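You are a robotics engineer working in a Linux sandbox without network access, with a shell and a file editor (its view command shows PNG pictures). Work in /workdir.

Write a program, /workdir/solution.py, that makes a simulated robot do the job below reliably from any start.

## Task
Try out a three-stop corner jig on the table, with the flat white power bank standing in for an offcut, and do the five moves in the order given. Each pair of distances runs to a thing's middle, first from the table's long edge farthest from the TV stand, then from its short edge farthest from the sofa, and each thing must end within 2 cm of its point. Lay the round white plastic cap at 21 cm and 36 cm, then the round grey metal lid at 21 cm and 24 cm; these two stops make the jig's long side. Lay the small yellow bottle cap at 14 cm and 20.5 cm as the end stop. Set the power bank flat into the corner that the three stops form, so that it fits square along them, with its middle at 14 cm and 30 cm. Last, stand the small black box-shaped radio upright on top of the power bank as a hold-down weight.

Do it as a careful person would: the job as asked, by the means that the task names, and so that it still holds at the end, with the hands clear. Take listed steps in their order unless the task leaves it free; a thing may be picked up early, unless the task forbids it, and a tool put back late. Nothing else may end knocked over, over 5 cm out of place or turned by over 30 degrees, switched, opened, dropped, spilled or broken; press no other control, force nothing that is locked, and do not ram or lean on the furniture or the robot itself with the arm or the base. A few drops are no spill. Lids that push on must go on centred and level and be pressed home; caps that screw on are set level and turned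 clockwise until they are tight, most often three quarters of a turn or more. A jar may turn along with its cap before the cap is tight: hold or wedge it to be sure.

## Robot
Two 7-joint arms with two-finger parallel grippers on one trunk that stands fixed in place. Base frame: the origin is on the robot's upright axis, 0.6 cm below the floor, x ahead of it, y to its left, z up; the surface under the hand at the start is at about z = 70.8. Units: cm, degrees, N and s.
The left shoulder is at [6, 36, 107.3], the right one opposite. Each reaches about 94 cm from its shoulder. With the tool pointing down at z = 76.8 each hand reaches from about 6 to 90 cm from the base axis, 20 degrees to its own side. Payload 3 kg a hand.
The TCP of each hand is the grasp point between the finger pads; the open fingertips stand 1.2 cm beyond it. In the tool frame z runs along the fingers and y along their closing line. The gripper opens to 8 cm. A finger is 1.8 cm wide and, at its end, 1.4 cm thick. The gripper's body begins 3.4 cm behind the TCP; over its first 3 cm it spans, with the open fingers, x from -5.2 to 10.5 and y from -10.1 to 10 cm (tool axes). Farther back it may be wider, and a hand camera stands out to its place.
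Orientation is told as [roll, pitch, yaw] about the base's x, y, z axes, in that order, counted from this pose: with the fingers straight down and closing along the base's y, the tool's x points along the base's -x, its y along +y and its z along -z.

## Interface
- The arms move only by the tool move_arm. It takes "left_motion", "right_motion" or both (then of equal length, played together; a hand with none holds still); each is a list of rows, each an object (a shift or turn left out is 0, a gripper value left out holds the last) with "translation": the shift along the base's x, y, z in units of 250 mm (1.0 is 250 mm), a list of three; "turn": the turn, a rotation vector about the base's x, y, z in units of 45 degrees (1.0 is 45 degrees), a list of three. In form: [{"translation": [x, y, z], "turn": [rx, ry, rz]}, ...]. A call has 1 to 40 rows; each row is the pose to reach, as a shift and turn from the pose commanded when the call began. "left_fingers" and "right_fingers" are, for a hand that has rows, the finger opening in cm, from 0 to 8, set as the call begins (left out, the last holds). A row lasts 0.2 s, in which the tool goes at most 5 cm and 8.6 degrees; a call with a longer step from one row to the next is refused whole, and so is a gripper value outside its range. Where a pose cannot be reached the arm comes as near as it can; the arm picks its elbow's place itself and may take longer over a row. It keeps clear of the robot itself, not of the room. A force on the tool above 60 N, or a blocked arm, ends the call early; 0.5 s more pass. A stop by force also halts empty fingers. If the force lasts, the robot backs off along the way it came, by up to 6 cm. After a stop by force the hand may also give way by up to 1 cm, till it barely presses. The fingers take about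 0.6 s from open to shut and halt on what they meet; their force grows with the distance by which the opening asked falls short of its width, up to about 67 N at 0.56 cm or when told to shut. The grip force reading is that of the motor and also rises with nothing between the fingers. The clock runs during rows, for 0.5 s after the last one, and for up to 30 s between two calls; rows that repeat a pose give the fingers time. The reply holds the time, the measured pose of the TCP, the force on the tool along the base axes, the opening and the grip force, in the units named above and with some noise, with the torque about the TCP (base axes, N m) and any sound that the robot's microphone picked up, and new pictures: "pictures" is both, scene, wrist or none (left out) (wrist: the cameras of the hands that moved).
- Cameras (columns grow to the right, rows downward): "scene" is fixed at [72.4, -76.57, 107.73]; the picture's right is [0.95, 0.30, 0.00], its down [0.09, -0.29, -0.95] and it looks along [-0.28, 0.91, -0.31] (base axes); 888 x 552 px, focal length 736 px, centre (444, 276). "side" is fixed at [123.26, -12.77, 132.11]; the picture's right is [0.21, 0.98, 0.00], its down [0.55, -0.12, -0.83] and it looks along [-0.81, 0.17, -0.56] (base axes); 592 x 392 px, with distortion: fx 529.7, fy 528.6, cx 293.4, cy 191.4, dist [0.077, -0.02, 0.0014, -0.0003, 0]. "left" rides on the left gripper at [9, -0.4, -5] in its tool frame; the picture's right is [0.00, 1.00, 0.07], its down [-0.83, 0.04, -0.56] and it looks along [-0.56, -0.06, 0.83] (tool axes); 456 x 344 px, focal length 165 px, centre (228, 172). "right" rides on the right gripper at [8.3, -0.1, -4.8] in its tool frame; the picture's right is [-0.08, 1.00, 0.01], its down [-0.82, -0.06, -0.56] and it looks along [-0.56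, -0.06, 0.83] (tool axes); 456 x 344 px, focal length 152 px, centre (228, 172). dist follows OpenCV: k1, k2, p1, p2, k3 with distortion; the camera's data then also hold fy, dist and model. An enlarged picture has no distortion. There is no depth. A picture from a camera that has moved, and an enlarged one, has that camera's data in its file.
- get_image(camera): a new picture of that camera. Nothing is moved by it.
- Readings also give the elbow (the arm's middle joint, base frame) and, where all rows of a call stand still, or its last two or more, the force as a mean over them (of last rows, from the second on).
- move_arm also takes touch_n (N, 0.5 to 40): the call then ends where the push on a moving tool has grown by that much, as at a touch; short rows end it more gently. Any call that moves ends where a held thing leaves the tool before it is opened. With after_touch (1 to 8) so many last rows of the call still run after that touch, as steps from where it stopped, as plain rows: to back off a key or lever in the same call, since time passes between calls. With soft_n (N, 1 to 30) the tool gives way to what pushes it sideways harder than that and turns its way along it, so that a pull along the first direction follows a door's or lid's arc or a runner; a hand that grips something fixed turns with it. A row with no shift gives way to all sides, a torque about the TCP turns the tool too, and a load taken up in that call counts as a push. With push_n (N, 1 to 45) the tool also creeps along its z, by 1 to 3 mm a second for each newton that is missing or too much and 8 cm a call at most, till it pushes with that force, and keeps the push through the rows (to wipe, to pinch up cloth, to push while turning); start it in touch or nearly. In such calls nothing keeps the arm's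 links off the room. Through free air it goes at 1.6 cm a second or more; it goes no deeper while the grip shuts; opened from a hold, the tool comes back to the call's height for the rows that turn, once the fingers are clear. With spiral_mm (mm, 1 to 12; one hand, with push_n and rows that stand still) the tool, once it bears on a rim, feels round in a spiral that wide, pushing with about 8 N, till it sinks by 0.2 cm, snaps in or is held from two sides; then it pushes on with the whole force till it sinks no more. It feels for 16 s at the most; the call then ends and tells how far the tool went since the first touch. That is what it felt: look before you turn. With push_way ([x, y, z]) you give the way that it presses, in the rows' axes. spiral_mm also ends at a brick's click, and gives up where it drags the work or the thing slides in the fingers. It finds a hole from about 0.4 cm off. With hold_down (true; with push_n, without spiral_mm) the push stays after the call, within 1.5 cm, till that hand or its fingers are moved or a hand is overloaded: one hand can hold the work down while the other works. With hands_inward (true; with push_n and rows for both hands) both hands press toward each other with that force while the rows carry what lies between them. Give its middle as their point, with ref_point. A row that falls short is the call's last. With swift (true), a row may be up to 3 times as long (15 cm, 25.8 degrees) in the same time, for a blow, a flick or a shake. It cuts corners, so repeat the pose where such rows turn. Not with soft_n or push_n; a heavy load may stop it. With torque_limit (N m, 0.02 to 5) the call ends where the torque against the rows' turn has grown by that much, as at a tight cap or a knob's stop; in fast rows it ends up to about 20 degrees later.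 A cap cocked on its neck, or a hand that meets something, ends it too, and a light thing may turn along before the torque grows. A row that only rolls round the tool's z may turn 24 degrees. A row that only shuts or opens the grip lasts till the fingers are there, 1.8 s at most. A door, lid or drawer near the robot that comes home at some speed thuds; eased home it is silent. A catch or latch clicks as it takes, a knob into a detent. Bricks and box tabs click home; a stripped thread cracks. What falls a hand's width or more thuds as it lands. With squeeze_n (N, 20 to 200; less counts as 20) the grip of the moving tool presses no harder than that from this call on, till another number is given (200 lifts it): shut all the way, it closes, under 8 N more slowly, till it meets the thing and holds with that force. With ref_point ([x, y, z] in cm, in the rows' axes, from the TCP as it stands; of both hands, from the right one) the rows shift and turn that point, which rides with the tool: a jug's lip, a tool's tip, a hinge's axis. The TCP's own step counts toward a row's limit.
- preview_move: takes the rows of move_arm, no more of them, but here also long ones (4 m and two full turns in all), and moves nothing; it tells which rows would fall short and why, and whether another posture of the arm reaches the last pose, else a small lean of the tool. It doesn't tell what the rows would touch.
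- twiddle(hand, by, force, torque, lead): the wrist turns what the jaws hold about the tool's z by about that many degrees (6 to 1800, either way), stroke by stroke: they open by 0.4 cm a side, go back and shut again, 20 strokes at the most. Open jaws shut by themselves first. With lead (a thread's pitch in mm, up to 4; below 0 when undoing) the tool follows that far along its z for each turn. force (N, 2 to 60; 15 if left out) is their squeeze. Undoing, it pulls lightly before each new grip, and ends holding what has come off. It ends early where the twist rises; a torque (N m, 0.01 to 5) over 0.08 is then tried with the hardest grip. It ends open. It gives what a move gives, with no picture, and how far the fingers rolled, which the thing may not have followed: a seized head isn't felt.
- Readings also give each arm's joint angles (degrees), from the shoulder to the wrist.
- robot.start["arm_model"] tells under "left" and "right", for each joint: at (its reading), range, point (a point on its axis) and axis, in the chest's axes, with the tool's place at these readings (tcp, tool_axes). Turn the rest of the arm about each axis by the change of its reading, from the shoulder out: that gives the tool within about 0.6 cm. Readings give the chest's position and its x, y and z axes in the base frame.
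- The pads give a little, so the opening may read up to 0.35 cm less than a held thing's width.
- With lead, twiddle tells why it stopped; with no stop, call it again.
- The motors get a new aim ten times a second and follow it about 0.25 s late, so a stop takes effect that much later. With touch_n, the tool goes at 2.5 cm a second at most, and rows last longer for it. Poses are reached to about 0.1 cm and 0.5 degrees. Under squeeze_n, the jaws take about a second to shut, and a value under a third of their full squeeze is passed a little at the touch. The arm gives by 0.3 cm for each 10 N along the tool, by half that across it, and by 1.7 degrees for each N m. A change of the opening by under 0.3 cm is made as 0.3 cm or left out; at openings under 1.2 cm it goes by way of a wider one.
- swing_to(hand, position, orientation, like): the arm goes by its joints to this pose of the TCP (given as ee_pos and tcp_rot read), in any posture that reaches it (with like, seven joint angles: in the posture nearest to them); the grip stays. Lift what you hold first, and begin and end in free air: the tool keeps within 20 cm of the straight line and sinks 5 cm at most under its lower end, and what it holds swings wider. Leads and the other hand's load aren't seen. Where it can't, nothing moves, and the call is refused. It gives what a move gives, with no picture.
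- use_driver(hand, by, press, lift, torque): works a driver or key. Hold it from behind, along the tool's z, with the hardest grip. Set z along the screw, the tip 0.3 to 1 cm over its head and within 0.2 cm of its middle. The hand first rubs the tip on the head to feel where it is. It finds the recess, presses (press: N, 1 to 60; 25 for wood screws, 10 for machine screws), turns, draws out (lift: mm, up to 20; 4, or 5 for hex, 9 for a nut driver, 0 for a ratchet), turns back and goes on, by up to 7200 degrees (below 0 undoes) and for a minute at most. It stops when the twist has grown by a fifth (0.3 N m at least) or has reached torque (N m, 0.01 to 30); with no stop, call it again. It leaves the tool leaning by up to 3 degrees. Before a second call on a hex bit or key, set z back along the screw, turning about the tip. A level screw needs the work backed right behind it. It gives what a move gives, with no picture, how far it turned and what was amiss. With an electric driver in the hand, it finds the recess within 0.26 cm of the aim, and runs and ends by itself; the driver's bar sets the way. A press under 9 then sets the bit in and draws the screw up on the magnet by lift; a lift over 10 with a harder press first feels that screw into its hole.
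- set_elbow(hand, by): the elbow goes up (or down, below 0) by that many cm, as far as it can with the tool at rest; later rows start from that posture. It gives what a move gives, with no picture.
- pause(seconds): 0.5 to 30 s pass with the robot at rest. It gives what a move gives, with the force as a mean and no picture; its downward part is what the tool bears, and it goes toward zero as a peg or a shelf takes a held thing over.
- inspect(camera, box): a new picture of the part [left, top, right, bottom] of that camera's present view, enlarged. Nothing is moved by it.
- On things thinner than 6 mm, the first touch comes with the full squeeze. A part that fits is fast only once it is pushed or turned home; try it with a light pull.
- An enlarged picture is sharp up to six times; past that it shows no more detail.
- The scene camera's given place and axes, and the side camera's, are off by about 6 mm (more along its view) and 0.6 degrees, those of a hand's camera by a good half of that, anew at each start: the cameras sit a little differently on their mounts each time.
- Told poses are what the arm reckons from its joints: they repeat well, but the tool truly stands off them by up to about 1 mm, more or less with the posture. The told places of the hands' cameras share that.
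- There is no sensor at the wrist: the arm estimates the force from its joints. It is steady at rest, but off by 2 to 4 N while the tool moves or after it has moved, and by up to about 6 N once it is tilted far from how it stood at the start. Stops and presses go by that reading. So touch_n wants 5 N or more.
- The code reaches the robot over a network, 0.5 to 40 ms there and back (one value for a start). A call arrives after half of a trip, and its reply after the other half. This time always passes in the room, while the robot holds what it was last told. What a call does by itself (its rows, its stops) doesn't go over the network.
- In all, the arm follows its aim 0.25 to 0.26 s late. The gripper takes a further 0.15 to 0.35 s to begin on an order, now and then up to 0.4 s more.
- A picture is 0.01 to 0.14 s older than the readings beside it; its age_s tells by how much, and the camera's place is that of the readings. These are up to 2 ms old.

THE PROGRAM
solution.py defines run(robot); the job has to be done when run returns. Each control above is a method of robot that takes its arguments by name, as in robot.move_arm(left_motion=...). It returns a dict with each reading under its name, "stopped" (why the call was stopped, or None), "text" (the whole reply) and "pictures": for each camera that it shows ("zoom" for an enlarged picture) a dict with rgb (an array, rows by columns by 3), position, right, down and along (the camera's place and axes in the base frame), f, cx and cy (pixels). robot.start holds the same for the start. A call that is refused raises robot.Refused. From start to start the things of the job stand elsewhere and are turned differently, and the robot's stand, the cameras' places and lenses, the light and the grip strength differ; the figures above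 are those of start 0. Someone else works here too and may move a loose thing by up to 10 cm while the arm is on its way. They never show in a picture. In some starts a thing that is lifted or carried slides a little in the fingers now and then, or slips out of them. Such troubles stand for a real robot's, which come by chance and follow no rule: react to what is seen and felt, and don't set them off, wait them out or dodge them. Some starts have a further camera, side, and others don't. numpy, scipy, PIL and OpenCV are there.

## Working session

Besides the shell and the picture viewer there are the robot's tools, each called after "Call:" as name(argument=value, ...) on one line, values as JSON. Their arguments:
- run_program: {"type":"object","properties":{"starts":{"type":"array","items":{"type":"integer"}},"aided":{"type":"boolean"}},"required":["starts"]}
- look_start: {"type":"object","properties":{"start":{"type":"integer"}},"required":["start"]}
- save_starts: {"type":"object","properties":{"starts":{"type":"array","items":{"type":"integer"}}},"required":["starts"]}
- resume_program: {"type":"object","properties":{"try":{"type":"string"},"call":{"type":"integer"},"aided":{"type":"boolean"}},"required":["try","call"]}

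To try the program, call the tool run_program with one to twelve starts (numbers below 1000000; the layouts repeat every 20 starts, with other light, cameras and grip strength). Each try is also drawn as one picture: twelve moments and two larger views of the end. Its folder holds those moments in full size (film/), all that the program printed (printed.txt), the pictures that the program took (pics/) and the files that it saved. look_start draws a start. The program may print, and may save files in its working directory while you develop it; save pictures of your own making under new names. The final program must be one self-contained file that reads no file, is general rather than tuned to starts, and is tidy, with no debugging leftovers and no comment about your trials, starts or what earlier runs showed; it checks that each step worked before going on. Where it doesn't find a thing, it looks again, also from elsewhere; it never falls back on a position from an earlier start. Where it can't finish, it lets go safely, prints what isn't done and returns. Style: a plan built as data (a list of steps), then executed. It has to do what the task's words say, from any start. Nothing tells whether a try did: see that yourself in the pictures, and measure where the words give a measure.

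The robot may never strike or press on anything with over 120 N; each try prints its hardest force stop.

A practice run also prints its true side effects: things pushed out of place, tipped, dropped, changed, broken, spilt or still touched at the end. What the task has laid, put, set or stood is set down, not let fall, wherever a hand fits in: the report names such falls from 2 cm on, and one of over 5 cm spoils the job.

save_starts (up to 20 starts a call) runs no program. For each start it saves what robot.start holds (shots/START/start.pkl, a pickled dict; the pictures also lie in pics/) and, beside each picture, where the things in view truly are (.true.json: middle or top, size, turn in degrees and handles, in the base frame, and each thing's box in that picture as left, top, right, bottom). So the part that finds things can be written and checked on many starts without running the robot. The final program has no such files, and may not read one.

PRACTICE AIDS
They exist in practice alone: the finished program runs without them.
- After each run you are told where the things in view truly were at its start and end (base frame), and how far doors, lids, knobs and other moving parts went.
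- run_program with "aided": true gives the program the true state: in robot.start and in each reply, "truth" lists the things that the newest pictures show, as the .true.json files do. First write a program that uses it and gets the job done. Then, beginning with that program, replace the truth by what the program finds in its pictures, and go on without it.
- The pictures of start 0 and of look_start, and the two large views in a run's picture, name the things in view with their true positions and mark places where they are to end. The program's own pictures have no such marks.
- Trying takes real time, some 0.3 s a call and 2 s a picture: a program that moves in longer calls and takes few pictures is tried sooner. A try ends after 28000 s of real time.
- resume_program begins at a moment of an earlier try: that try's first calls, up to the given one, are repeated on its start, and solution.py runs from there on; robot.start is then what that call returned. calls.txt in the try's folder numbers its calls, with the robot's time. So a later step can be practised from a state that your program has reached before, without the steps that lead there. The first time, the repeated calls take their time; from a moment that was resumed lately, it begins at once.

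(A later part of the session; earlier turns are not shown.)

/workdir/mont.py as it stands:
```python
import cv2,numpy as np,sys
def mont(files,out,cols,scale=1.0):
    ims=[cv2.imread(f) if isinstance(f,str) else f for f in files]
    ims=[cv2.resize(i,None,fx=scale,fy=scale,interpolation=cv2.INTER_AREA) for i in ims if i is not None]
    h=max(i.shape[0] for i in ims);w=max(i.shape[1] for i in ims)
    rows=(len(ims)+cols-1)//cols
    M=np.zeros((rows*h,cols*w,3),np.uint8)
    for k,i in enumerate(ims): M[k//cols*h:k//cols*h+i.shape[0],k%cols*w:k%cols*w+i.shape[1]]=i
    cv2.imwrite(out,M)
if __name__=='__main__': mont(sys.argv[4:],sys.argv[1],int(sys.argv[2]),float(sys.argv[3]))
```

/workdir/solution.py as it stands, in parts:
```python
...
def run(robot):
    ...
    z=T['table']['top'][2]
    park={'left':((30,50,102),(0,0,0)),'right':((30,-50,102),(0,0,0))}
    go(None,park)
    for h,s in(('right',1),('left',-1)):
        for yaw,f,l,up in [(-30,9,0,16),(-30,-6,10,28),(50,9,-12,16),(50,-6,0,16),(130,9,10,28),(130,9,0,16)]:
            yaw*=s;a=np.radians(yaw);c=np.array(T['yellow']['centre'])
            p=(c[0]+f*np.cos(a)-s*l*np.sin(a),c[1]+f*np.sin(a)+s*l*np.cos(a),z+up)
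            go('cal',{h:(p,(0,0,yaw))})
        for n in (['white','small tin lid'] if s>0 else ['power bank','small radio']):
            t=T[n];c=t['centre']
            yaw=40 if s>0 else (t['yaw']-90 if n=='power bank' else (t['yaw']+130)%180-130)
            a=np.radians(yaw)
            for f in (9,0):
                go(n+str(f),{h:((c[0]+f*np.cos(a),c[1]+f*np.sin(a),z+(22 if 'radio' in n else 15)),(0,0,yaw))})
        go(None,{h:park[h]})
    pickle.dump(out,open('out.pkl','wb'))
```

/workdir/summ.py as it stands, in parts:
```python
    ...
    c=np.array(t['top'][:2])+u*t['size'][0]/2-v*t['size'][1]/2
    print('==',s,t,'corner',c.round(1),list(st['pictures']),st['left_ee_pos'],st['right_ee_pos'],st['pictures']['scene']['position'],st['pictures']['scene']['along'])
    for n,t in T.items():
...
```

```bash
cd /workdir; python3 - <<'E'
import pickle
from mont import mont
o=pickle.load(open('runs/003_start3/out.pkl','rb'))
ims=[v['pic']['rgb'][...,::-1] for v in o]
mont(ims[:8]+ims[14:18]+ims[24:28],'v/a.png',4)
ims=[]
for s in range(10):
    o=pickle.load(open(f'runs/003_start{s}/out.pkl','rb'))
    ims+=[o[k]['pic']['rgb'][:250,103:353,::-1] for k in (15,17,25,26)]
mont(ims,'v/b.png',8,0.9)
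E
```

```text
(no output)
```

View /workdir/v/a.png

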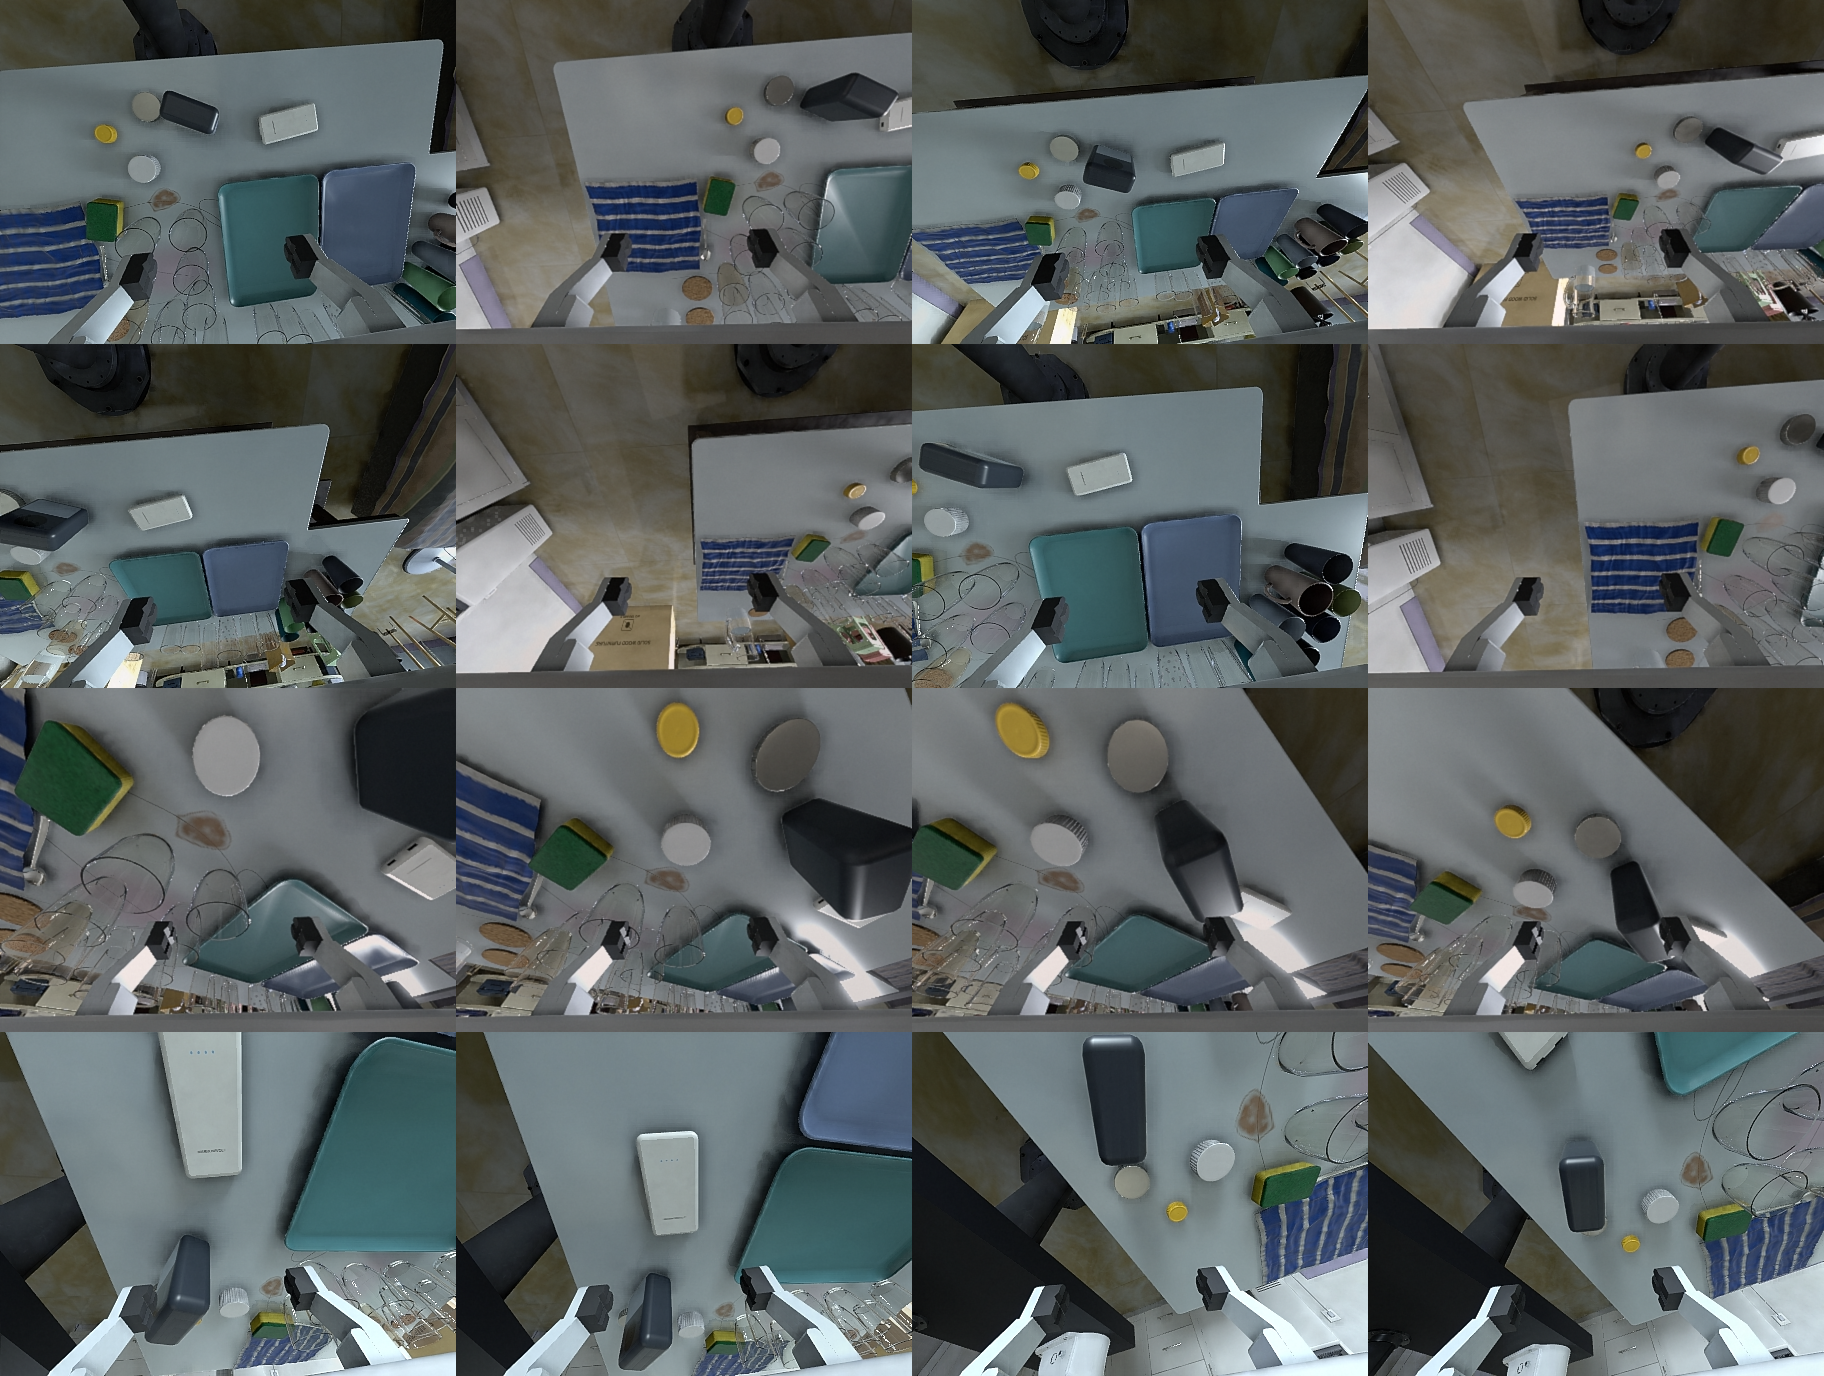

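View /workdir/v/b.png

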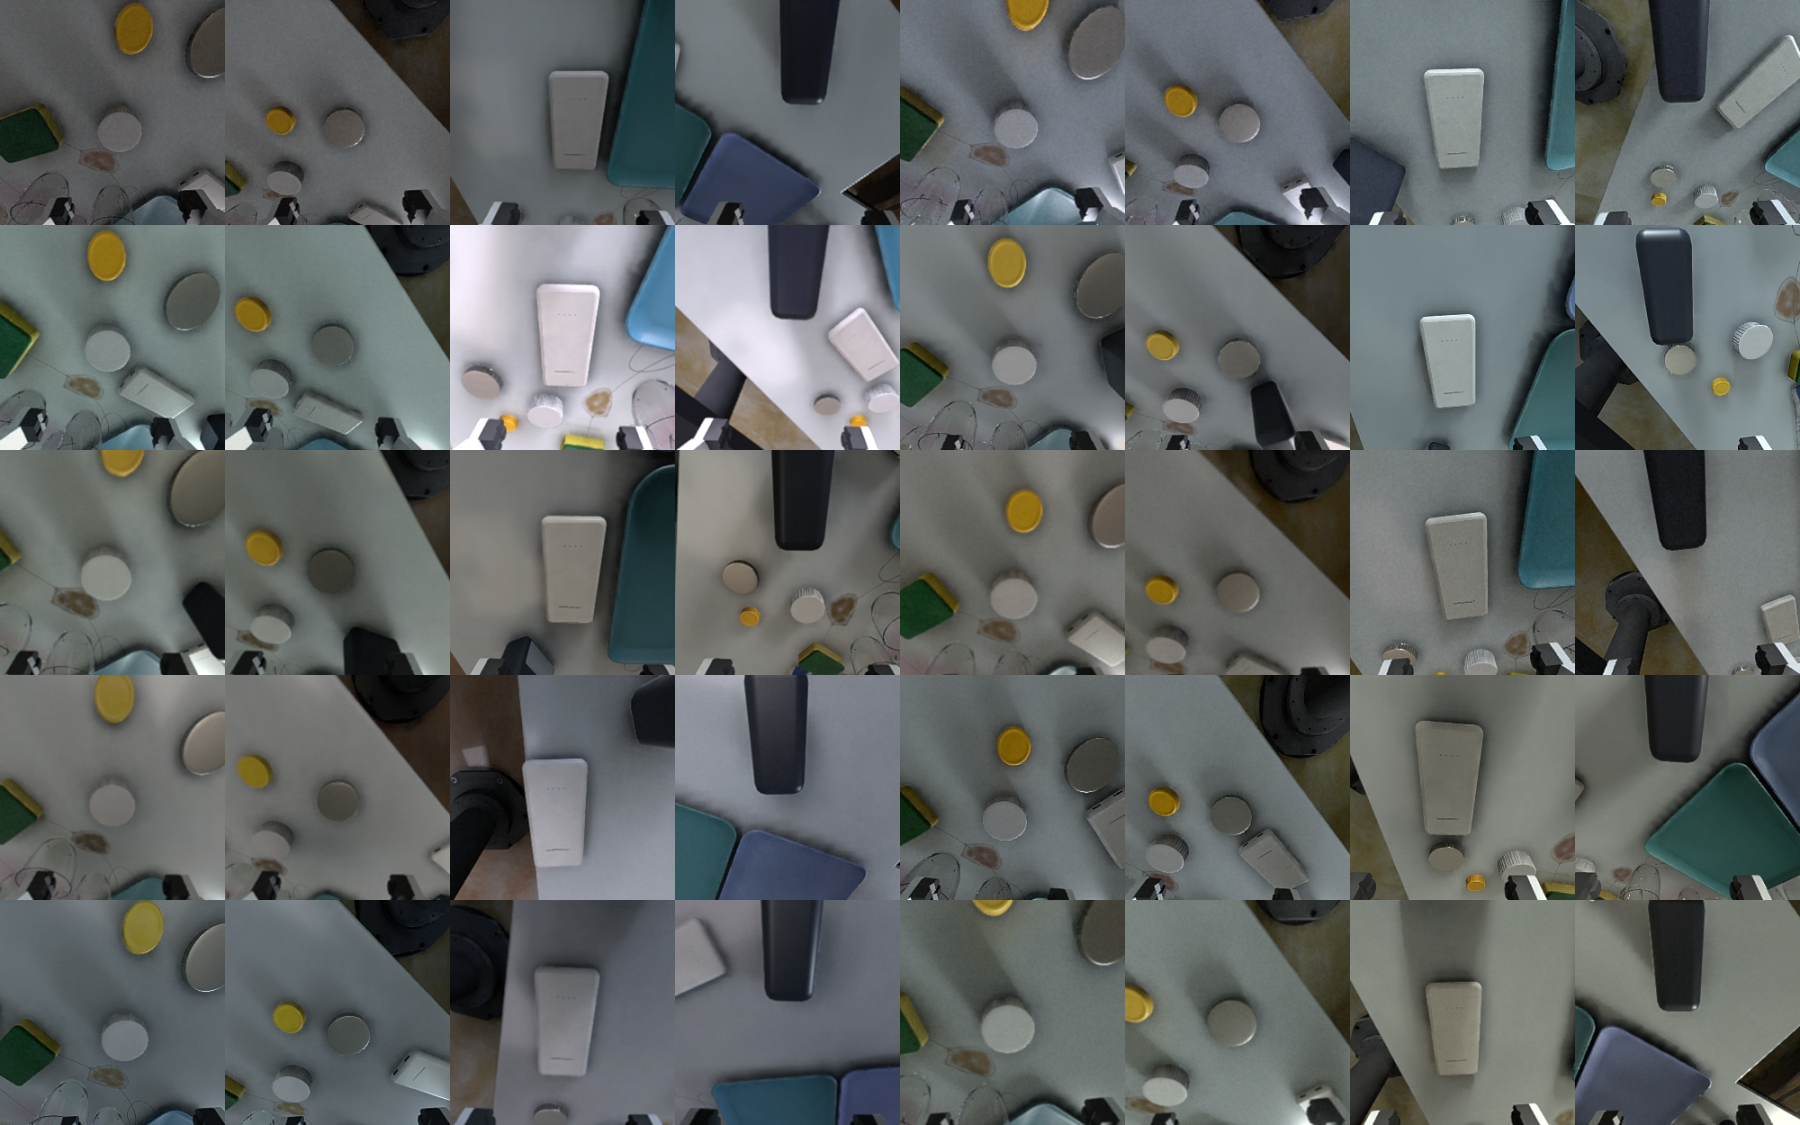

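```bash
cd /workdir; mkdir -p src; cat > src/a_head.py <<'E'
"""Lay out a three-stop corner jig, set a power bank into it and weigh it down with a radio.

Lengths are in cm and angles in degrees. Places are in the robot's base frame, but for
"marks": distances from the table's near long edge and from its right-hand short edge.
"""
from dataclasses import dataclass, replace
from itertools import product

import cv2
import numpy as np
from scipy import ndimage, optimize, sparse
from scipy.sparse.csgraph import dijkstra
from scipy.spatial.transform import Rotation


# ---------------------------------------------------------------- the job

@dataclass(frozen=True)
class Shape:
    """An upright prism with rounded corners (seen from above) and bevelled rims."""
    name: str
    length: float
    width: float
    height: float
    corner: float
    bevel: float
    tint: str

    @property
    def is_round(self):
        return self.length == self.width


WHITE_CAP = Shape("white cap", 6.2, 6.2, 3.0, 3.1, 0.1, "pale")
GREY_LID = Shape("grey lid", 6.2, 6.2, 1.4, 3.1, 0.1, "pale")
YELLOW_CAP = Shape("yellow cap", 4.1, 4.1, 1.5, 2.05, 0.1, "yellow")
POWER_BANK = Shape("power bank", 14.0, 6.8, 1.6, 0.7, 0.4, "pale")
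RADIO = Shape("radio", 10.0, 5.0, 11.0, 1.0, 1.0, "dark")


@dataclass(frozen=True)
class Step:
    """Put a thing at its marks, lengthwise along the table, or else on top of another thing."""
    shape: Shape
    marks: tuple = None
    on: Shape = None


PLAN = [
    Step(WHITE_CAP, marks=(21.0, 36.0)),
    Step(GREY_LID, marks=(21.0, 24.0)),
    Step(YELLOW_CAP, marks=(14.0, 20.5)),
    Step(POWER_BANK, marks=(14.0, 30.0)),
    Step(RADIO, on=POWER_BANK),
]


class Trouble(Exception):
    """Something did not go as planned; the message says what."""


# ---------------------------------------------------------------- geometry

def turned(xy, angle):
    c, s = np.cos(np.radians(angle)), np.sin(np.radians(angle))
    return np.asarray(xy, float) @ np.array([[c, s], [-s, c]])


def wrapped(angle, period=360.0):
    return (angle + period / 2) % period - period / 2


def at_height(xy, z):
    xy = np.asarray(xy, float)
    return np.concatenate([xy, np.full(xy.shape[:-1] + (1,), z)], axis=-1)


@dataclass(frozen=True, eq=False)
class Thing:
    """A shape with its middle at xy, its foot at height z and its length along yaw."""
    shape: Shape
    xy: np.ndarray
    z: float
    yaw: float = 0.0

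    @property
    def top(self):
        return self.z + self.shape.height

    def ring(self, inset=0.0):
        """The outline as seen from above."""
        s = self.shape
        angles = np.radians(np.add.outer([0, 90, 180, 270], np.linspace(0.1, 89.9, 10)).ravel())
        out = np.stack([np.cos(angles), np.sin(angles)], axis=1)
        core = np.array([s.length, s.width]) / 2 - s.corner
        return self.xy + turned(np.sign(out) * core + out * (s.corner - inset), self.yaw)

    def skin(self):
        """Points whose convex hull is the thing."""
        bevel, rings = self.shape.bevel, []
        for angle in np.radians([0, 30, 60, 90]):
            ring, rise = self.ring(bevel * (1 - np.cos(angle))), bevel * (1 - np.sin(angle))
            rings += [at_height(ring, self.z + rise), at_height(ring, self.top - rise)]
        return np.concatenate(rings)

    def distance(self, xy):
        """Level distance of points from the outline; below zero inside."""
        s = self.shape
        core = np.array([s.length, s.width]) / 2 - s.corner
        q = np.abs(turned(xy - self.xy, -self.yaw)) - core
        return np.linalg.norm(np.maximum(q, 0), axis=-1) + np.minimum(q.max(axis=-1), 0) - s.corner


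@dataclass(frozen=True, eq=False)
class Table:
    """The corner that marks are measured from, the top's height and the short edge's heading."""
    xy: np.ndarray
    z: float
    yaw: float

    def place(self, marks):
        return self.xy + turned(marks, self.yaw)

    def marks(self, xy):
        return turned(xy - self.xy, -self.yaw)


def grid(low, high, cell):
    """Points of a level grid, indexed by x and then y."""
    axes = [np.arange(a, b, cell) for a, b in zip(low, high)]
    return np.stack(np.meshgrid(*axes, indexing="ij"), axis=-1)


def resampled(polygon, count, *attached):
    """Evenly spaced points round a polygon, their normals, and attached values at them."""
    closed = [np.concatenate([a, a[:1]]) for a in (polygon, *attached)]
    sides = np.diff(closed[0], axis=0)
    lengths = np.linalg.norm(sides, axis=1) + 1e-9
    run = np.concatenate([[0], np.cumsum(lengths)])
    at = (np.arange(count) + 0.5) * run[-1] / count
    i = np.searchsorted(run, at) - 1
    share = ((at - run[i]) / lengths[i])[:, None]
    points, *values = [a[i] * (1 - share) + a[i + 1] * share for a in closed]
    return (points, turned(sides[i] / lengths[i, None], -90), *values)


E
cat > src/b_see.py <<'E'
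# ---------------------------------------------------------------- seeing

CELL = 0.25                                 # side of a cell of the level search maps
WORK_AREA = ((-1.0, 0.0), (42.0, 124.0))    # marks between which things are looked for
SEEN = 0.4                                  # outline match from which a thing counts as seen


class View:
    """A hand camera's picture. `mount` corrects the camera's told place and axes."""

    def __init__(self, picture, tcp, tool_axes, opening, mount):
        rgb = picture["rgb"]
        self.f, self.centre = picture["f"], np.array([picture["cx"], picture["cy"]]) - 0.5
        self.position, self.mount = np.array(picture["position"]), mount
        self.axes = np.array([picture[key] for key in ("right", "down", "along")])
        self.rgb = rgb.astype(np.float32)
        self.log = np.log(self.rgb + 10)
        self.clear = np.zeros(rgb.shape[:2], np.float32)
        self.clear[2:-2, 2:-2] = 1
        parts = [product((-3.2, 3.2), (-10.5, 10.5), (-3.2, -5.0))]
        for side in (-1, 1):
            finger = [(x, y, z) for x in (-1.5, 1.5) for y, z in
                      ((-0.6, 1.8), (2.0, 1.8), (-0.6, -3.4), (3.4, -3.4))]
            parts.append([(x, side * (opening / 2 + y), z) for x, y, z in finger])
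        for part in parts:
            pixels = self.project(tcp + np.array(list(part)) @ tool_axes.T)
            cv2.fillConvexPoly(self.clear, cv2.convexHull(pixels.round().astype(np.int32)), 0)

    def project(self, points):
        q = (points - self.position) @ self.axes.T - self.mount[:3]
        q = q @ Rotation.from_rotvec(self.mount[3:], degrees=True).as_matrix()
        return self.f * q[..., :2] / np.maximum(q[..., 2:], 0.05) + self.centre

    def flat(self, cells, z):
        """Log colours of a level grid at height z, and which cells the picture shows."""
        pixels = self.project(at_height(cells, z))
        return sample(self.log, pixels), sample(self.clear, pixels) > 0.99

    def silhouette(self, thing):
        """The thing's outline in the picture, and the points of its skin that make it."""
        skin = thing.skin()
        pixels = self.project(skin)
        hull = cv2.convexHull(pixels.astype(np.float32), returnPoints=False).ravel()
        return pixels[hull], skin[hull]

    def table_colour(self, table):
        colours, shown = self.flat(table.place(grid((2, 2), (26, 120), 1.0)), table.z)
        return np.median(colours[shown] if shown.any() else self.log.reshape(-1, 3), axis=0)


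def sample(image, pixels):
    return cv2.remap(image, pixels.astype(np.float32), None, cv2.INTER_LINEAR,
                     borderMode=cv2.BORDER_REPLICATE)


def slopes(image, blur):
    """Smoothed gradients along an image's first and second axis."""
    smooth = cv2.GaussianBlur(image, (0, 0), blur)
    return cv2.Sobel(smooth, -1, 0, 1) / 8, cv2.Sobel(smooth, -1, 1, 0) / 8


def pooled(views, cells, z, measure):
    """Mean over the views of a measure of the level plane at z; steep views count for more."""
    total, weights = 0.0, 0.0
    for view in views:
        colours, shown = view.flat(cells, z)
        rays = at_height(cells, z) - view.position
        weight = ndimage.binary_erosion(shown, iterations=2, border_value=1)
        weight = (weight * rays[..., 2] ** 2 / (rays ** 2).sum(axis=-1))[..., None]
        total, weights = total + weight * measure(view, colours), weights + weight
    return (total / (weights + 0.02 * len(views))).astype(np.float32)


def edge_field(colours):
    """Strength of edges (0 to 1) times cosine and sine of twice their heading, and alone."""
    gx, gy = (g / CELL for g in slopes(colours, 0.8))
    xx, yy, xy = (g.mean(axis=-1) for g in (gx * gx, gy * gy, gx * gy))
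    return np.stack([xx - yy, 2 * xy, xx + yy], axis=-1) / (xx + yy + 0.15 ** 2)[..., None]


def tint_field(tint, colours):
    """How well (0 to 1) log colours, taken against the table's, match a tint."""
    red, green, blue = np.moveaxis(colours, -1, 0)
    if tint == "yellow":
        return np.clip((np.minimum(red, green + 0.15) - np.maximum(blue, -0.8) - 0.3) / 0.3, 0, 1)
    grey = np.clip((0.5 - np.ptp(colours, axis=-1)) / 0.2, 0, 1)
    if tint == "dark":
        return grey * np.clip((-0.2 - green) / 0.4, 0, 1)
    return grey * np.clip((green + 1.0) / 0.3, 0, 1)


def search(shape, views, table, z, cells, others=()):
    """The likeliest place of a shape whose foot is at height z, by its top's edges and tint."""
    def measure(view, colours):
        tint = tint_field(shape.tint, colours - view.table_colour(table))
        return np.dstack([edge_field(colours), tint])

    field = cv2.split(pooled(views, cells, z + shape.height - shape.bevel / 2, measure))
    marks = table.marks(cells)
    allowed = ((marks > WORK_AREA[0]) & (marks < WORK_AREA[1])).all(axis=-1)
    for other in others:
        allowed &= other.distance(cells) > 0.5
    half = int(np.hypot(shape.length, shape.width) / 2 / CELL) + 3
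    patch = (grid((0, 0), (2 * half + 1,) * 2, 1) - half) * CELL
    best, best_score = None, -np.inf
    for yaw in [0] if shape.is_round else range(-90, 90, 4):
        model = Thing(shape, np.zeros(2), z, yaw)
        depth = model.distance(patch)
        nx, ny = np.gradient(depth, CELL)
        rim, inner = np.exp(-(depth / 0.2) ** 2), depth < -0.9
        rim, inner = rim / rim.sum(), inner / inner.sum()
        kernels = rim * (nx * nx - ny * ny), rim * 2 * nx * ny, inner, inner
        cosine, sine, rough, tint = (cv2.filter2D(f, -1, k, borderType=cv2.BORDER_CONSTANT)
                                     for f, k in zip(field, kernels))
        plain = -0.7 * rough if shape.tint == "pale" else 0.3
        score = np.where(allowed, (cosine + sine + plain) * tint, -1)
        if score.max() > best_score:
            best_score = score.max()
            best = replace(model, xy=cells.reshape(-1, 2)[score.argmax()])
    return best, float(best_score)


def align(subject, outlines, reach, swing, swell):
    """Shift and turn a thing or the table so that its outlines lie on edges in the pictures.

    Each outline is a view, points in space and the outline's normals in the picture. The
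    search spans `reach` cm, `swing` degrees and `swell` pixels of the outline's size.
    Gives the moved subject and how well (0 to 1) it then matches.
    """
    span, fine = 14, 4
    offsets = np.arange(-span * fine, span * fine + 1) / fine
    profiles, rates = [], []
    for view, points, normals in outlines:
        pixels = view.project(points)
        shown = sample(view.clear, pixels[None])[0] > 0.99
        if shown.sum() < 0.3 * len(points):
            continue
        points, pixels, normals = points[shown], pixels[shown], normals[shown]
        lines = pixels[:, None] + offsets[:, None] * normals[:, None]
        gv, gu = (sample(g, lines) for g in slopes(view.log, 0.7))
        nu, nv = normals.T[..., None, None]
        across = np.linalg.norm(gu * nu + gv * nv, axis=-1)
        edge = np.maximum(across - 0.7 * np.linalg.norm(gu * nv - gv * nu, axis=-1), 0)
        profiles.append(edge / (ndimage.maximum_filter1d(edge, 8 * fine, axis=1) + 0.02))
        moves = (1, 0, 0), (0, 1, 0), np.radians(at_height(turned(points[:, :2] - subject.xy, 90), 0))
        rate = [((view.project(points + 0.01 * np.array(m)) - pixels) * normals).sum(axis=1) / 0.01
                for m in moves]
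        rates.append(np.array(rate + [np.ones(len(points))]))
    if not profiles:
        return subject, 0.0
    profiles, rates = np.concatenate(profiles), np.concatenate(rates, axis=1)
    change, spans = np.zeros(4), np.array([reach, reach, swing, swell], float)
    for counts in ((15, 15, 7, 3), (7, 7, 7, 3), (5, 5, 5, 3)):
        axes = [np.linspace(-s, s, n) if s else [0.0] for s, n in zip(spans, counts)]
        trials = change + np.array(list(product(*axes)))
        columns = np.clip(np.rint((trials @ rates + span) * fine).astype(int), 0, len(offsets) - 1)
        scores = profiles[np.arange(len(profiles)), columns].mean(axis=1)
        change, spans = trials[scores.argmax()], spans * 1.5 / np.array(counts)
    return replace(subject, xy=subject.xy + change[:2], yaw=subject.yaw + change[2]), scores.max()


def refine(thing, views):
    """Fit a thing's silhouette to the pictures."""
    for reach, swing in ((0.8, 4.0), (0.2, 1.0)):
        outlines = []
        for view in views:
            pixels, skin = view.silhouette(thing)
            _, normals, points = resampled(pixels, 90, skin)
            outlines.append((view, points, normals))
        thing, match = align(thing, outlines, reach, 0 if thing.shape.is_round else swing, 0.8)
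    return thing, match


def find_table(views, z):
    """The table's near right corner: two straight dark-to-pale edges at a right angle."""
    def brightening(view, colours):
        g = np.dstack(slopes(colours[..., 2], 0.8))
        return g * np.abs(g) / ((g ** 2).sum(axis=-1, keepdims=True) + 0.08 ** 2)

    low, cell = np.array([10.0, -90.0]), 0.5
    field = pooled(views, grid(low, (100, 60), cell), z, brightening)
    marks = grid((15, -85), (95, 45), cell)
    found = []
    for yaw in np.arange(-20, 20.1, 0.5):
        along = turned(sample(field, (turned(marks, yaw) - low)[..., ::-1] / cell), -yaw)
        long_edge = along[:90, 90:, 0].mean(axis=1)
        i = long_edge.argmax()
        short_edge = along[i + 6:i + 50, :120, 1].mean(axis=0)
        j = short_edge.argmax()
        found.append((3 * long_edge[i] + short_edge[j], Table(turned(marks[i, j], yaw), z, yaw)))
    table = max(found, key=lambda pair: pair[0])[1]
    edges = np.array([(0, b) for b in np.arange(3.0, 100)] + [(a, 0) for a in np.arange(3, 27, 0.4)])
    points = at_height(table.place(edges), z)
    ahead = at_height(table.place(edges * 1.001), z)
    outlines = []
    for view in views:
        sides = view.project(ahead) - view.project(points)
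        outlines.append((view, points, turned(sides / np.linalg.norm(sides, axis=1)[:, None], 90)))
    return align(table, outlines, 0.8, 0.6, 0)


def yellow_spot(view, cap):
    """The middle of the yellow blob where the cap should show, if it is whole in the picture."""
    outline = view.silhouette(cap)[0]
    middle, area = centroid(outline)
    if sample(view.clear, (middle + 1.3 * (outline - middle))[None]).min() < 0.99:
        return None
    window = middle + grid((-1, -1), (1, 1), 0.01) * 1.5 * np.sqrt(area)
    red, green, blue = np.moveaxis(sample(view.rgb, window), -1, 0)
    yellow = ((red + green) / 2 - blue) / np.sqrt(red + green + 20)
    blobs, count = ndimage.label(yellow > np.percentile(yellow, [40, 94]).mean())
    if not count:
        return None
    blob = blobs == 1 + np.bincount(blobs.ravel())[1:].argmax()
    return window[blob].mean(axis=0) if 0.85 < 9 * blob.mean() < 1.15 else None


def centroid(polygon):
    m = cv2.moments(polygon.astype(np.float32))
    return np.array([m["m10"], m["m01"]]) / max(m["m00"], 1e-6), m["m00"]


def fit_mount(views, cap):
    """Set one camera's mount so that its views agree on the yellow cap; tell whether they do."""
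    mount = views[0].mount
    spots = [(view, spot) for view in views if (spot := yellow_spot(view, cap)) is not None]
    if len(spots) < 5:
        return False

    def misses(guess):
        mount[:] = guess[:6]
        moved = replace(cap, xy=guess[6:])
        return np.array([centroid(view.silhouette(moved)[0])[0] - spot for view, spot in spots])

    def residuals(guess):
        return np.concatenate([misses(guess).ravel() / 0.4, guess[:6] / 0.4])

    fit = optimize.least_squares(residuals, np.concatenate([mount, cap.xy]), loss="soft_l1",
                                 jac=lambda x: optimize.approx_fprime(x, residuals, 0.01))
    agreed = (np.linalg.norm(misses(fit.x), axis=1) < 1.2).sum() >= max(5, len(spots) - 1)
    if not agreed:
        mount[:] = 0
    return agreed


E
cat > t1.py <<'E'
import pickle,sys,time,glob
exec(open('src/a_head.py').read()+open('src/b_see.py').read())
np.set_printoptions(precision=2,suppress=True,linewidth=200)
N={'white':WHITE_CAP,'small tin lid':GREY_LID,'yellow':YELLOW_CAP,'power bank':POWER_BANK,'small radio':RADIO}
def err(t,T,n):
    return np.r_[t.xy-T[n]['centre'][:2], [] if t.shape.is_round else wrapped(t.yaw-T[n]['yaw']-(90 if n=='power bank' else 0),180)]
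for s in sys.argv[1:]:
    o=pickle.load(open(f'runs/003_start{s}/out.pkl','rb')); T=o[-1]['truth']
    M={h:np.zeros(6) for h in('left','right')}
    for v in o: v['v']=View(v['pic'],np.array(v['pos']),Rotation.from_euler('xyz',v['rot'],degrees=True).as_matrix()*[-1,1,-1],v['width'],M[v['hand']])
    sv=[v['v'] for v in o if v['tag']=='survey']; t0=time.time()
    z=T['table']['top'][2]
    tb,m=find_table(sv,z); cells=grid((22,-65),(90,75),CELL)
    y,sc=search(YELLOW_CAP,sv,tb,z,cells)
    for h in M:
        vs=[v['v'] for v in o if v['tag']=='cal' and v['hand']==h]
        ok=fit_mount(vs,y); yy,_=refine(y,vs)
        print(s,h,ok,M[h],err(yy,T,'yellow'),np.array([np.linalg.norm(centroid(v.silhouette(yy)[0])[0]-sp) if (sp:=yellow_spot(v,yy)) is not None else -1 for v in vs]))
    tb,m=find_table(sv,z); print('   table',tb.place((45.5,62.05))-T['table']['top'][:2],round(tb.yaw-T['table']['yaw']-90,1),round(m,2))
    for n,sh in N.items():
        t,sc=search(sh,sv,tb,z,cells); t2,m=refine(t,sv)
        t3,sc2=search(sh,sv,tb,z,cells,[replace(t,shape=replace(sh,length=sh.length+2,width=sh.width+2))]); m2=refine(t3,sv)[1]
        line=f'   {n[:9]:9} {sc:.2f}/{m:.2f} (2nd {sc2:.2f}/{m2:.2f}) {err(t2,T,n)}'
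        for tag in(n+'9',n+'0'):
            vs=[v['v'] for v in o if v['tag']==tag]
            if vs:
                t,sc=search(sh,vs,tb,z,grid(t2.xy-20,t2.xy+20,CELL)); t,m=refine(t,vs); line+=f' | {sc:.2f}/{m:.2f} {err(t,T,n)}'
        print(line)
    print('   t',round(time.time()-t0))
E
python3 t1.py 0 1 2 3 4 > /tmp/a & python3 t1.py 5 6 7 8 9 >/tmp/b; wait; cat /tmp/a /tmp/b
```

```text
0 left True [-0.04  0.21  0.13 -0.29 -0.2   0.06] [-0.03  0.02] [0.83 0.25 0.48 0.61 0.48 0.69]
0 right False [0. 0. 0. 0. 0. 0.] [-0.18  0.17] [-1.   0.5 -1.  -1.  -1.  -1. ]
   table [0.02 0.38] 0.1 0.64
   white     0.26/0.47 (2nd 0.18/0.21) [0.03 0.21] | 0.57/0.85 [0.39 0.12] | 0.57/0.60 [-0.03 -0.1 ]
   small tin 0.28/0.44 (2nd 0.26/0.47) [14.36 -2.93] | 0.65/0.61 [15.81 -3.25] | 0.42/0.71 [0.32 0.05]
   yellow    0.74/0.68 (2nd 0.12/0.46) [-0.2   0.03]
   power ban 0.48/0.58 (2nd 0.27/0.32) [0.23 0.19 1.11] | 0.38/0.91 [0.08 0.07 0.35] | 0.74/0.89 [0.1  0.1  0.47]
   small rad 0.89/0.82 (2nd 0.30/0.39) [ 0.02  0.06 -0.24] | 0.74/0.90 [ 0.01  0.06 -0.31] | 1.08/0.84 [-0.01  0.03 -0.04]
   t 10
1 left True [-0.24 -0.14  0.38  0.01  0.05 -0.21] [-0.03  0.09] [0.25 0.21 0.2  0.18 0.21 0.24]
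1 right False [0. 0. 0. 0. 0. 0.] [-0.11 -0.08] [ 1.    0.39 -1.    0.97  1.49  3.52]
   table [-0.05  0.02] -0.0 0.72
   white     0.52/0.57 (2nd 0.11/0.32) [-0.16  0.03] | 0.58/0.86 [ 0.18 -0.15] | 0.73/0.69 [ 0.   -0.21]
   small tin 0.45/0.58 (2nd 0.24/0.40) [-0.04 -0.12] | 0.64/0.65 [14.11 -2.58] | 0.51/0.74 [ 0.14 -0.08]
   yellow    0.86/0.67 (2nd 0.07/0.27) [-0.38 -0.33]
   power ban 0.59/0.67 (2nd 0.25/0.37) [0.09 0.22 0.36] | 0.34/0.58 [-1.32 -3.66  0.34] | 0.70/0.89 [-0.05  0.06  0.57]
   small rad 0.76/0.69 (2nd 0.31/0.37) [-0.02  0.03 -0.84] | 0.67/0.92 [ 0.01  0.04 -0.41] | 0.94/0.80 [-0.05  0.06 -0.52]
   t 11
2 left False [0. 0. 0. 0. 0. 0.] [ 0.14 -0.04] [-1.    1.18 -1.    0.86  3.77 -1.  ]
2 right False [0. 0. 0. 0. 0. 0.] [-0.19  0.09] [-1.    1.97 -1.   -1.   -1.   -1.  ]
   table [0.34 0.63] 0.6 0.67
   white     0.46/0.50 (2nd 0.17/0.17) [ 0.17 -0.28] | 0.52/0.86 [0.26 0.38] | 0.66/0.57 [-10.62   2.71]
   small tin 0.40/0.59 (2nd 0.28/0.44) [0.34 0.02] | 0.51/0.49 [12.58 -2.84] | 0.51/0.62 [0.54 0.53]
   yellow    0.90/0.72 (2nd 0.10/0.29) [ 0.12 -0.11]
   power ban 0.51/0.63 (2nd 0.30/0.28) [0.51 0.21 0.  ] | 0.28/0.90 [ 0.15 -0.29  0.31] | 0.69/0.85 [ 0.15 -0.28  0.24]
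   small rad 0.70/0.73 (2nd 0.45/0.24) [ 0.28  0.11 -0.07] | 0.61/0.93 [-0.03 -0.33 -0.59] | 1.08/0.90 [-0.05 -0.35 -0.6 ]
   t 10
3 left True [-0.23  0.15  0.1   0.08  0.11 -0.06] [0.02 0.02] [0.17 0.47 0.31 0.33 0.23 0.18]
3 right False [0. 0. 0. 0. 0. 0.] [0.33 0.04] [ 2.43  0.59  1.06  2.02 -1.   -1.  ]
   table [0.2  0.28] -0.4 0.71
   white     0.63/0.62 (2nd 0.20/0.36) [ 0.1  -0.06] | 0.77/0.88 [0.36 0.26] | 0.78/0.66 [0.07 0.2 ]
   small tin 0.31/0.49 (2nd 0.30/0.42) [-0.02 -0.49] | 0.67/0.59 [15.35 -2.51] | 0.46/0.60 [0.69 0.45]
   yellow    0.88/0.76 (2nd 0.12/0.36) [ 0.04 -0.19]
   power ban 0.69/0.71 (2nd 0.28/0.40) [0.27 0.15 0.04] | 0.50/0.94 [ 0.1  -0.01  0.48] | 0.76/0.93 [ 0.1  -0.02  0.31]
   small rad 0.81/0.73 (2nd 0.37/0.27) [ 0.09 -0.05 -0.24] | 0.99/0.86 [ 0.08 -0.08 -0.47] | 1.11/0.83 [ 0.04 -0.05 -0.54]
   t 10
4 left True [ 0.12 -0.05 -0.15 -0.2   0.   -0.14] [-0.09  0.06] [0.68 0.04 0.43 0.44 0.34 0.34]
4 right False [0. 0. 0. 0. 0. 0.] [0.22 0.06] [-1.    1.18 -1.   -1.   -1.   -1.  ]
   table [0.12 0.39] -0.1 0.58
   white     0.55/0.60 (2nd 0.19/0.21) [ 0.23 -0.17] | 0.46/0.86 [0.45 0.35] | 0.68/0.62 [0.39 0.29]
   small tin 0.46/0.59 (2nd 0.29/0.43) [ 0.46 -0.57] | 0.63/0.65 [14.73 -1.16] | 0.68/0.72 [0.28 0.18]
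   yellow    0.89/0.69 (2nd 0.07/0.35) [ 0.21 -0.21]
   power ban 0.62/0.66 (2nd 0.30/0.30) [0.38 0.05 0.85] | 0.32/0.89 [0.   0.35 0.4 ] | 0.75/0.88 [-0.01  0.04  0.34]
   small rad 0.79/0.64 (2nd 0.48/0.27) [ 0.06 -0.18  0.34] | 0.64/0.93 [-0.06  0.05  0.45] | 1.12/0.89 [-0.03  0.03  0.56]
   t 10
5 left False [0. 0. 0. 0. 0. 0.] [ 0.49 -0.41] [-1.    1.28  1.93  5.97 -1.   -1.  ]
5 right True [ 0.31 -0.18 -0.11  0.18 -0.28  0.09] [0.02 0.  ] [0.19 0.39 0.18 0.24 0.11 0.26]
   table [-0.04  0.01] 0.3 0.73
   white     0.61/0.65 (2nd 0.15/0.38) [0.03 0.12] | 0.78/0.87 [ 0.07 -0.04] | 0.76/0.66 [-0.01  0.03]
   small tin 0.42/0.52 (2nd 0.28/0.41) [0.17 0.21] | 0.58/0.63 [16.71 -3.99] | 0.51/0.74 [0.28 0.28]
   yellow    0.93/0.80 (2nd 0.08/0.30) [-0.04 -0.06]
   power ban 0.51/0.59 (2nd 0.22/0.28) [ 0.35 -0.32  0.74] | 0.25/0.77 [-0.58 -0.05 -0.05] | 0.48/0.71 [-0.68 -0.47 -0.03]
   small rad 0.69/0.56 (2nd 0.33/0.26) [ 0.17 -0.47  0.02] | 0.66/0.28 [-9.44 -9.23 15.31] | 0.98/0.59 [-0.35  0.48  1.33]
   t 10
6 left True [-0.15 -0.18  0.03  0.15 -0.04  0.38] [0.08 0.01] [0.18 0.17 0.29 0.39 0.2  0.3 ]
6 right True [ 0.24  0.32 -0.02  0.07 -0.13  0.03] [ 0.04 -0.01] [0.27 0.03 0.18 0.27 0.19 0.25]
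   table [-0.11  0.07] 0.1 0.79
   white     0.56/0.68 (2nd 0.18/0.33) [0.1  0.02] | 0.62/0.85 [-0.01 -0.05] | 0.65/0.57 [-0.04 -0.01]
   small tin 0.55/0.67 (2nd 0.30/0.38) [0.07 0.06] | 0.49/0.80 [-0.03  0.06] | 0.57/0.72 [-0.04 -0.08]
   yellow    0.98/0.86 (2nd 0.07/0.41) [ 0.1  -0.06]
   power ban 0.73/0.71 (2nd 0.27/0.26) [-0.04 -0.06 -0.09] | 0.38/0.77 [ 0.1  -1.34  0.43] | 0.73/0.89 [0.02 0.01 0.52]
   small rad 0.87/0.77 (2nd 0.42/0.26) [0.01 0.06 0.19] | 0.88/0.93 [-0.05  0.06  0.28] | 1.01/0.80 [-0.05  0.06  0.59]
   t 10
7 left False [0. 0. 0. 0. 0. 0.] [-0.22 -0.62] [-1.    0.85 -1.    3.33 11.21 -1.  ]
7 right False [0. 0. 0. 0. 0. 0.] [ 0.15 -0.26] [-1.    1.11 -1.   -1.   -1.   -1.  ]
   table [0.52 0.15] 0.7 0.49
   white     0.45/0.61 (2nd 0.14/0.16) [-0.01 -0.89] | 0.52/0.86 [0.65 0.18] | 0.57/0.51 [-11.46   1.55]
   small tin 0.43/0.53 (2nd 0.28/0.41) [-0.   -1.03] | 0.57/0.57 [13.94 -2.65] | 0.61/0.68 [0.27 0.  ]
   yellow    0.93/0.68 (2nd 0.07/0.43) [ 0.04 -0.66]
   power ban 0.45/0.49 (2nd 0.31/0.26) [-0.37 -0.6   0.  ] | 0.35/0.51 [-7.71 -5.8   3.59] | 0.70/0.89 [-0.52  0.45 -0.12]
   small rad 0.85/0.58 (2nd 0.40/0.22) [-0.16 -0.91  0.91] | 0.48/0.92 [-0.68  0.03 -0.04] | 1.04/0.73 [-0.53 -0.15  0.22]
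   t 10
8 left False [0. 0. 0. 0. 0. 0.] [0.12 0.28] [ 0.07  1.49 -1.    0.65  3.66 -1.  ]
8 right True [-0.01 -0.09 -0.05 -0.15  0.08 -0.2 ] [ 0.06 -0.01] [0.14 0.03 0.27 0.2  0.13 0.3 ]
   table [0.11 0.02] 0.0 0.75
   white     0.62/0.60 (2nd 0.16/0.18) [0.09 0.02] | 0.85/0.90 [ 0.04 -0.04] | 0.83/0.68 [-0.02 -0.05]
   small tin 0.41/0.58 (2nd 0.35/0.51) [ 0.13 -0.09] | 0.64/0.60 [14.42 -2.96] | 0.50/0.71 [0.25 0.12]
   yellow    0.88/0.68 (2nd 0.06/0.37) [ 0.05 -0.1 ]
   power ban 0.52/0.66 (2nd 0.24/0.24) [0.42 0.28 0.05] | 0.32/0.44 [ -3.95 -14.25 -13.64] | 0.53/0.77 [0.35 0.03 0.4 ]
   small rad 0.66/0.50 (2nd 0.43/0.22) [0.18 0.37 4.04] | 0.53/0.59 [-0.07 -0.39  0.07] | 1.00/0.60 [-0.36  0.41 -1.1 ]
   t 10
9 left False [0. 0. 0. 0. 0. 0.] [0.27 0.03] [-1.    0.89  7.59  0.32  5.9  -1.  ]
9 right False [0. 0. 0. 0. 0. 0.] [0.16 0.06] [-1.    0.46 -1.    0.6   2.46 -1.  ]
   table [0.43 0.2 ] -0.4 0.75
   white     0.54/0.52 (2nd 0.14/0.37) [0.47 0.29] | 0.53/0.89 [0.19 0.1 ] | 0.83/0.73 [ 0.13 -0.01]
   small tin 0.37/0.46 (2nd 0.23/0.42) [0.73 0.47] | 0.70/0.62 [15.59 -2.42] | 0.47/0.76 [0.35 0.21]
   yellow    0.82/0.63 (2nd 0.16/0.42) [0.36 0.28]
   power ban 0.46/0.61 (2nd 0.22/0.35) [0.53 0.4  1.03] | 0.32/0.89 [ 0.07 -0.51  0.27] | 0.55/0.81 [ 0.07 -0.45  0.74]
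   small rad 0.65/0.68 (2nd 0.34/0.37) [0.37 0.1  0.58] | 0.82/0.69 [ 0.27  0.32 -1.91] | 0.93/0.65 [0.01 0.12 0.46]
   t 10
```

```bash
cd /workdir; cat > lib.py <<'E'
import pickle,sys,time,glob
exec(open('src/a_head.py').read()+open('src/b_see.py').read())
from mont import mont
np.set_printoptions(precision=2,suppress=True,linewidth=200)
N={'white':WHITE_CAP,'small tin lid':GREY_LID,'yellow':YELLOW_CAP,'power bank':POWER_BANK,'small radio':RADIO}
def err(t,T,n):
    return np.r_[t.xy-T[n]['centre'][:2], [] if t.shape.is_round else wrapped(t.yaw-T[n]['yaw']-(90 if n=='power bank' else 0),180)]
def true(T,n): return Thing(N[n],np.array(T[n]['centre'][:2]),T[n]['foot_top_z'][0],T[n]['yaw']+(90 if n=='power bank' else 0))
def load(s,run='003'):
    o=pickle.load(open(f'runs/{run}_start{s}/out.pkl','rb')); T=o[-1]['truth']
    M={h:np.zeros(6) for h in('left','right')}
    for v in o: v['v']=View(v['pic'],np.array(v['pos']),Rotation.from_euler('xyz',v['rot'],degrees=True).as_matrix()*[-1,1,-1],v['width'],M[v['hand']])
    return o,T,M
E
cat > t2.py <<'E'
from lib import *
ims=[]
for s in (0,2,7,9):
    o,T,M=load(s)
    for v in o:
        if v['tag']=='cal':
            p=v['v'].silhouette(true(T,'yellow'))[0]; c=p.mean(0)
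            A=np.array([[2.2,0,70-2.2*c[0]],[0,2.2,70-2.2*c[1]]])
            im=cv2.warpAffine(v['pic']['rgb'][...,::-1].copy(),A,(140,140))
            for q in resampled(p,20)[0]: cv2.circle(im,tuple(np.rint(A@np.r_[q,1]).astype(int)),1,(255,0,0),-1)
            ims.append(im)
mont(ims,'v/a.png',12)
E
python3 t2.py
```

```text
(no output)
```

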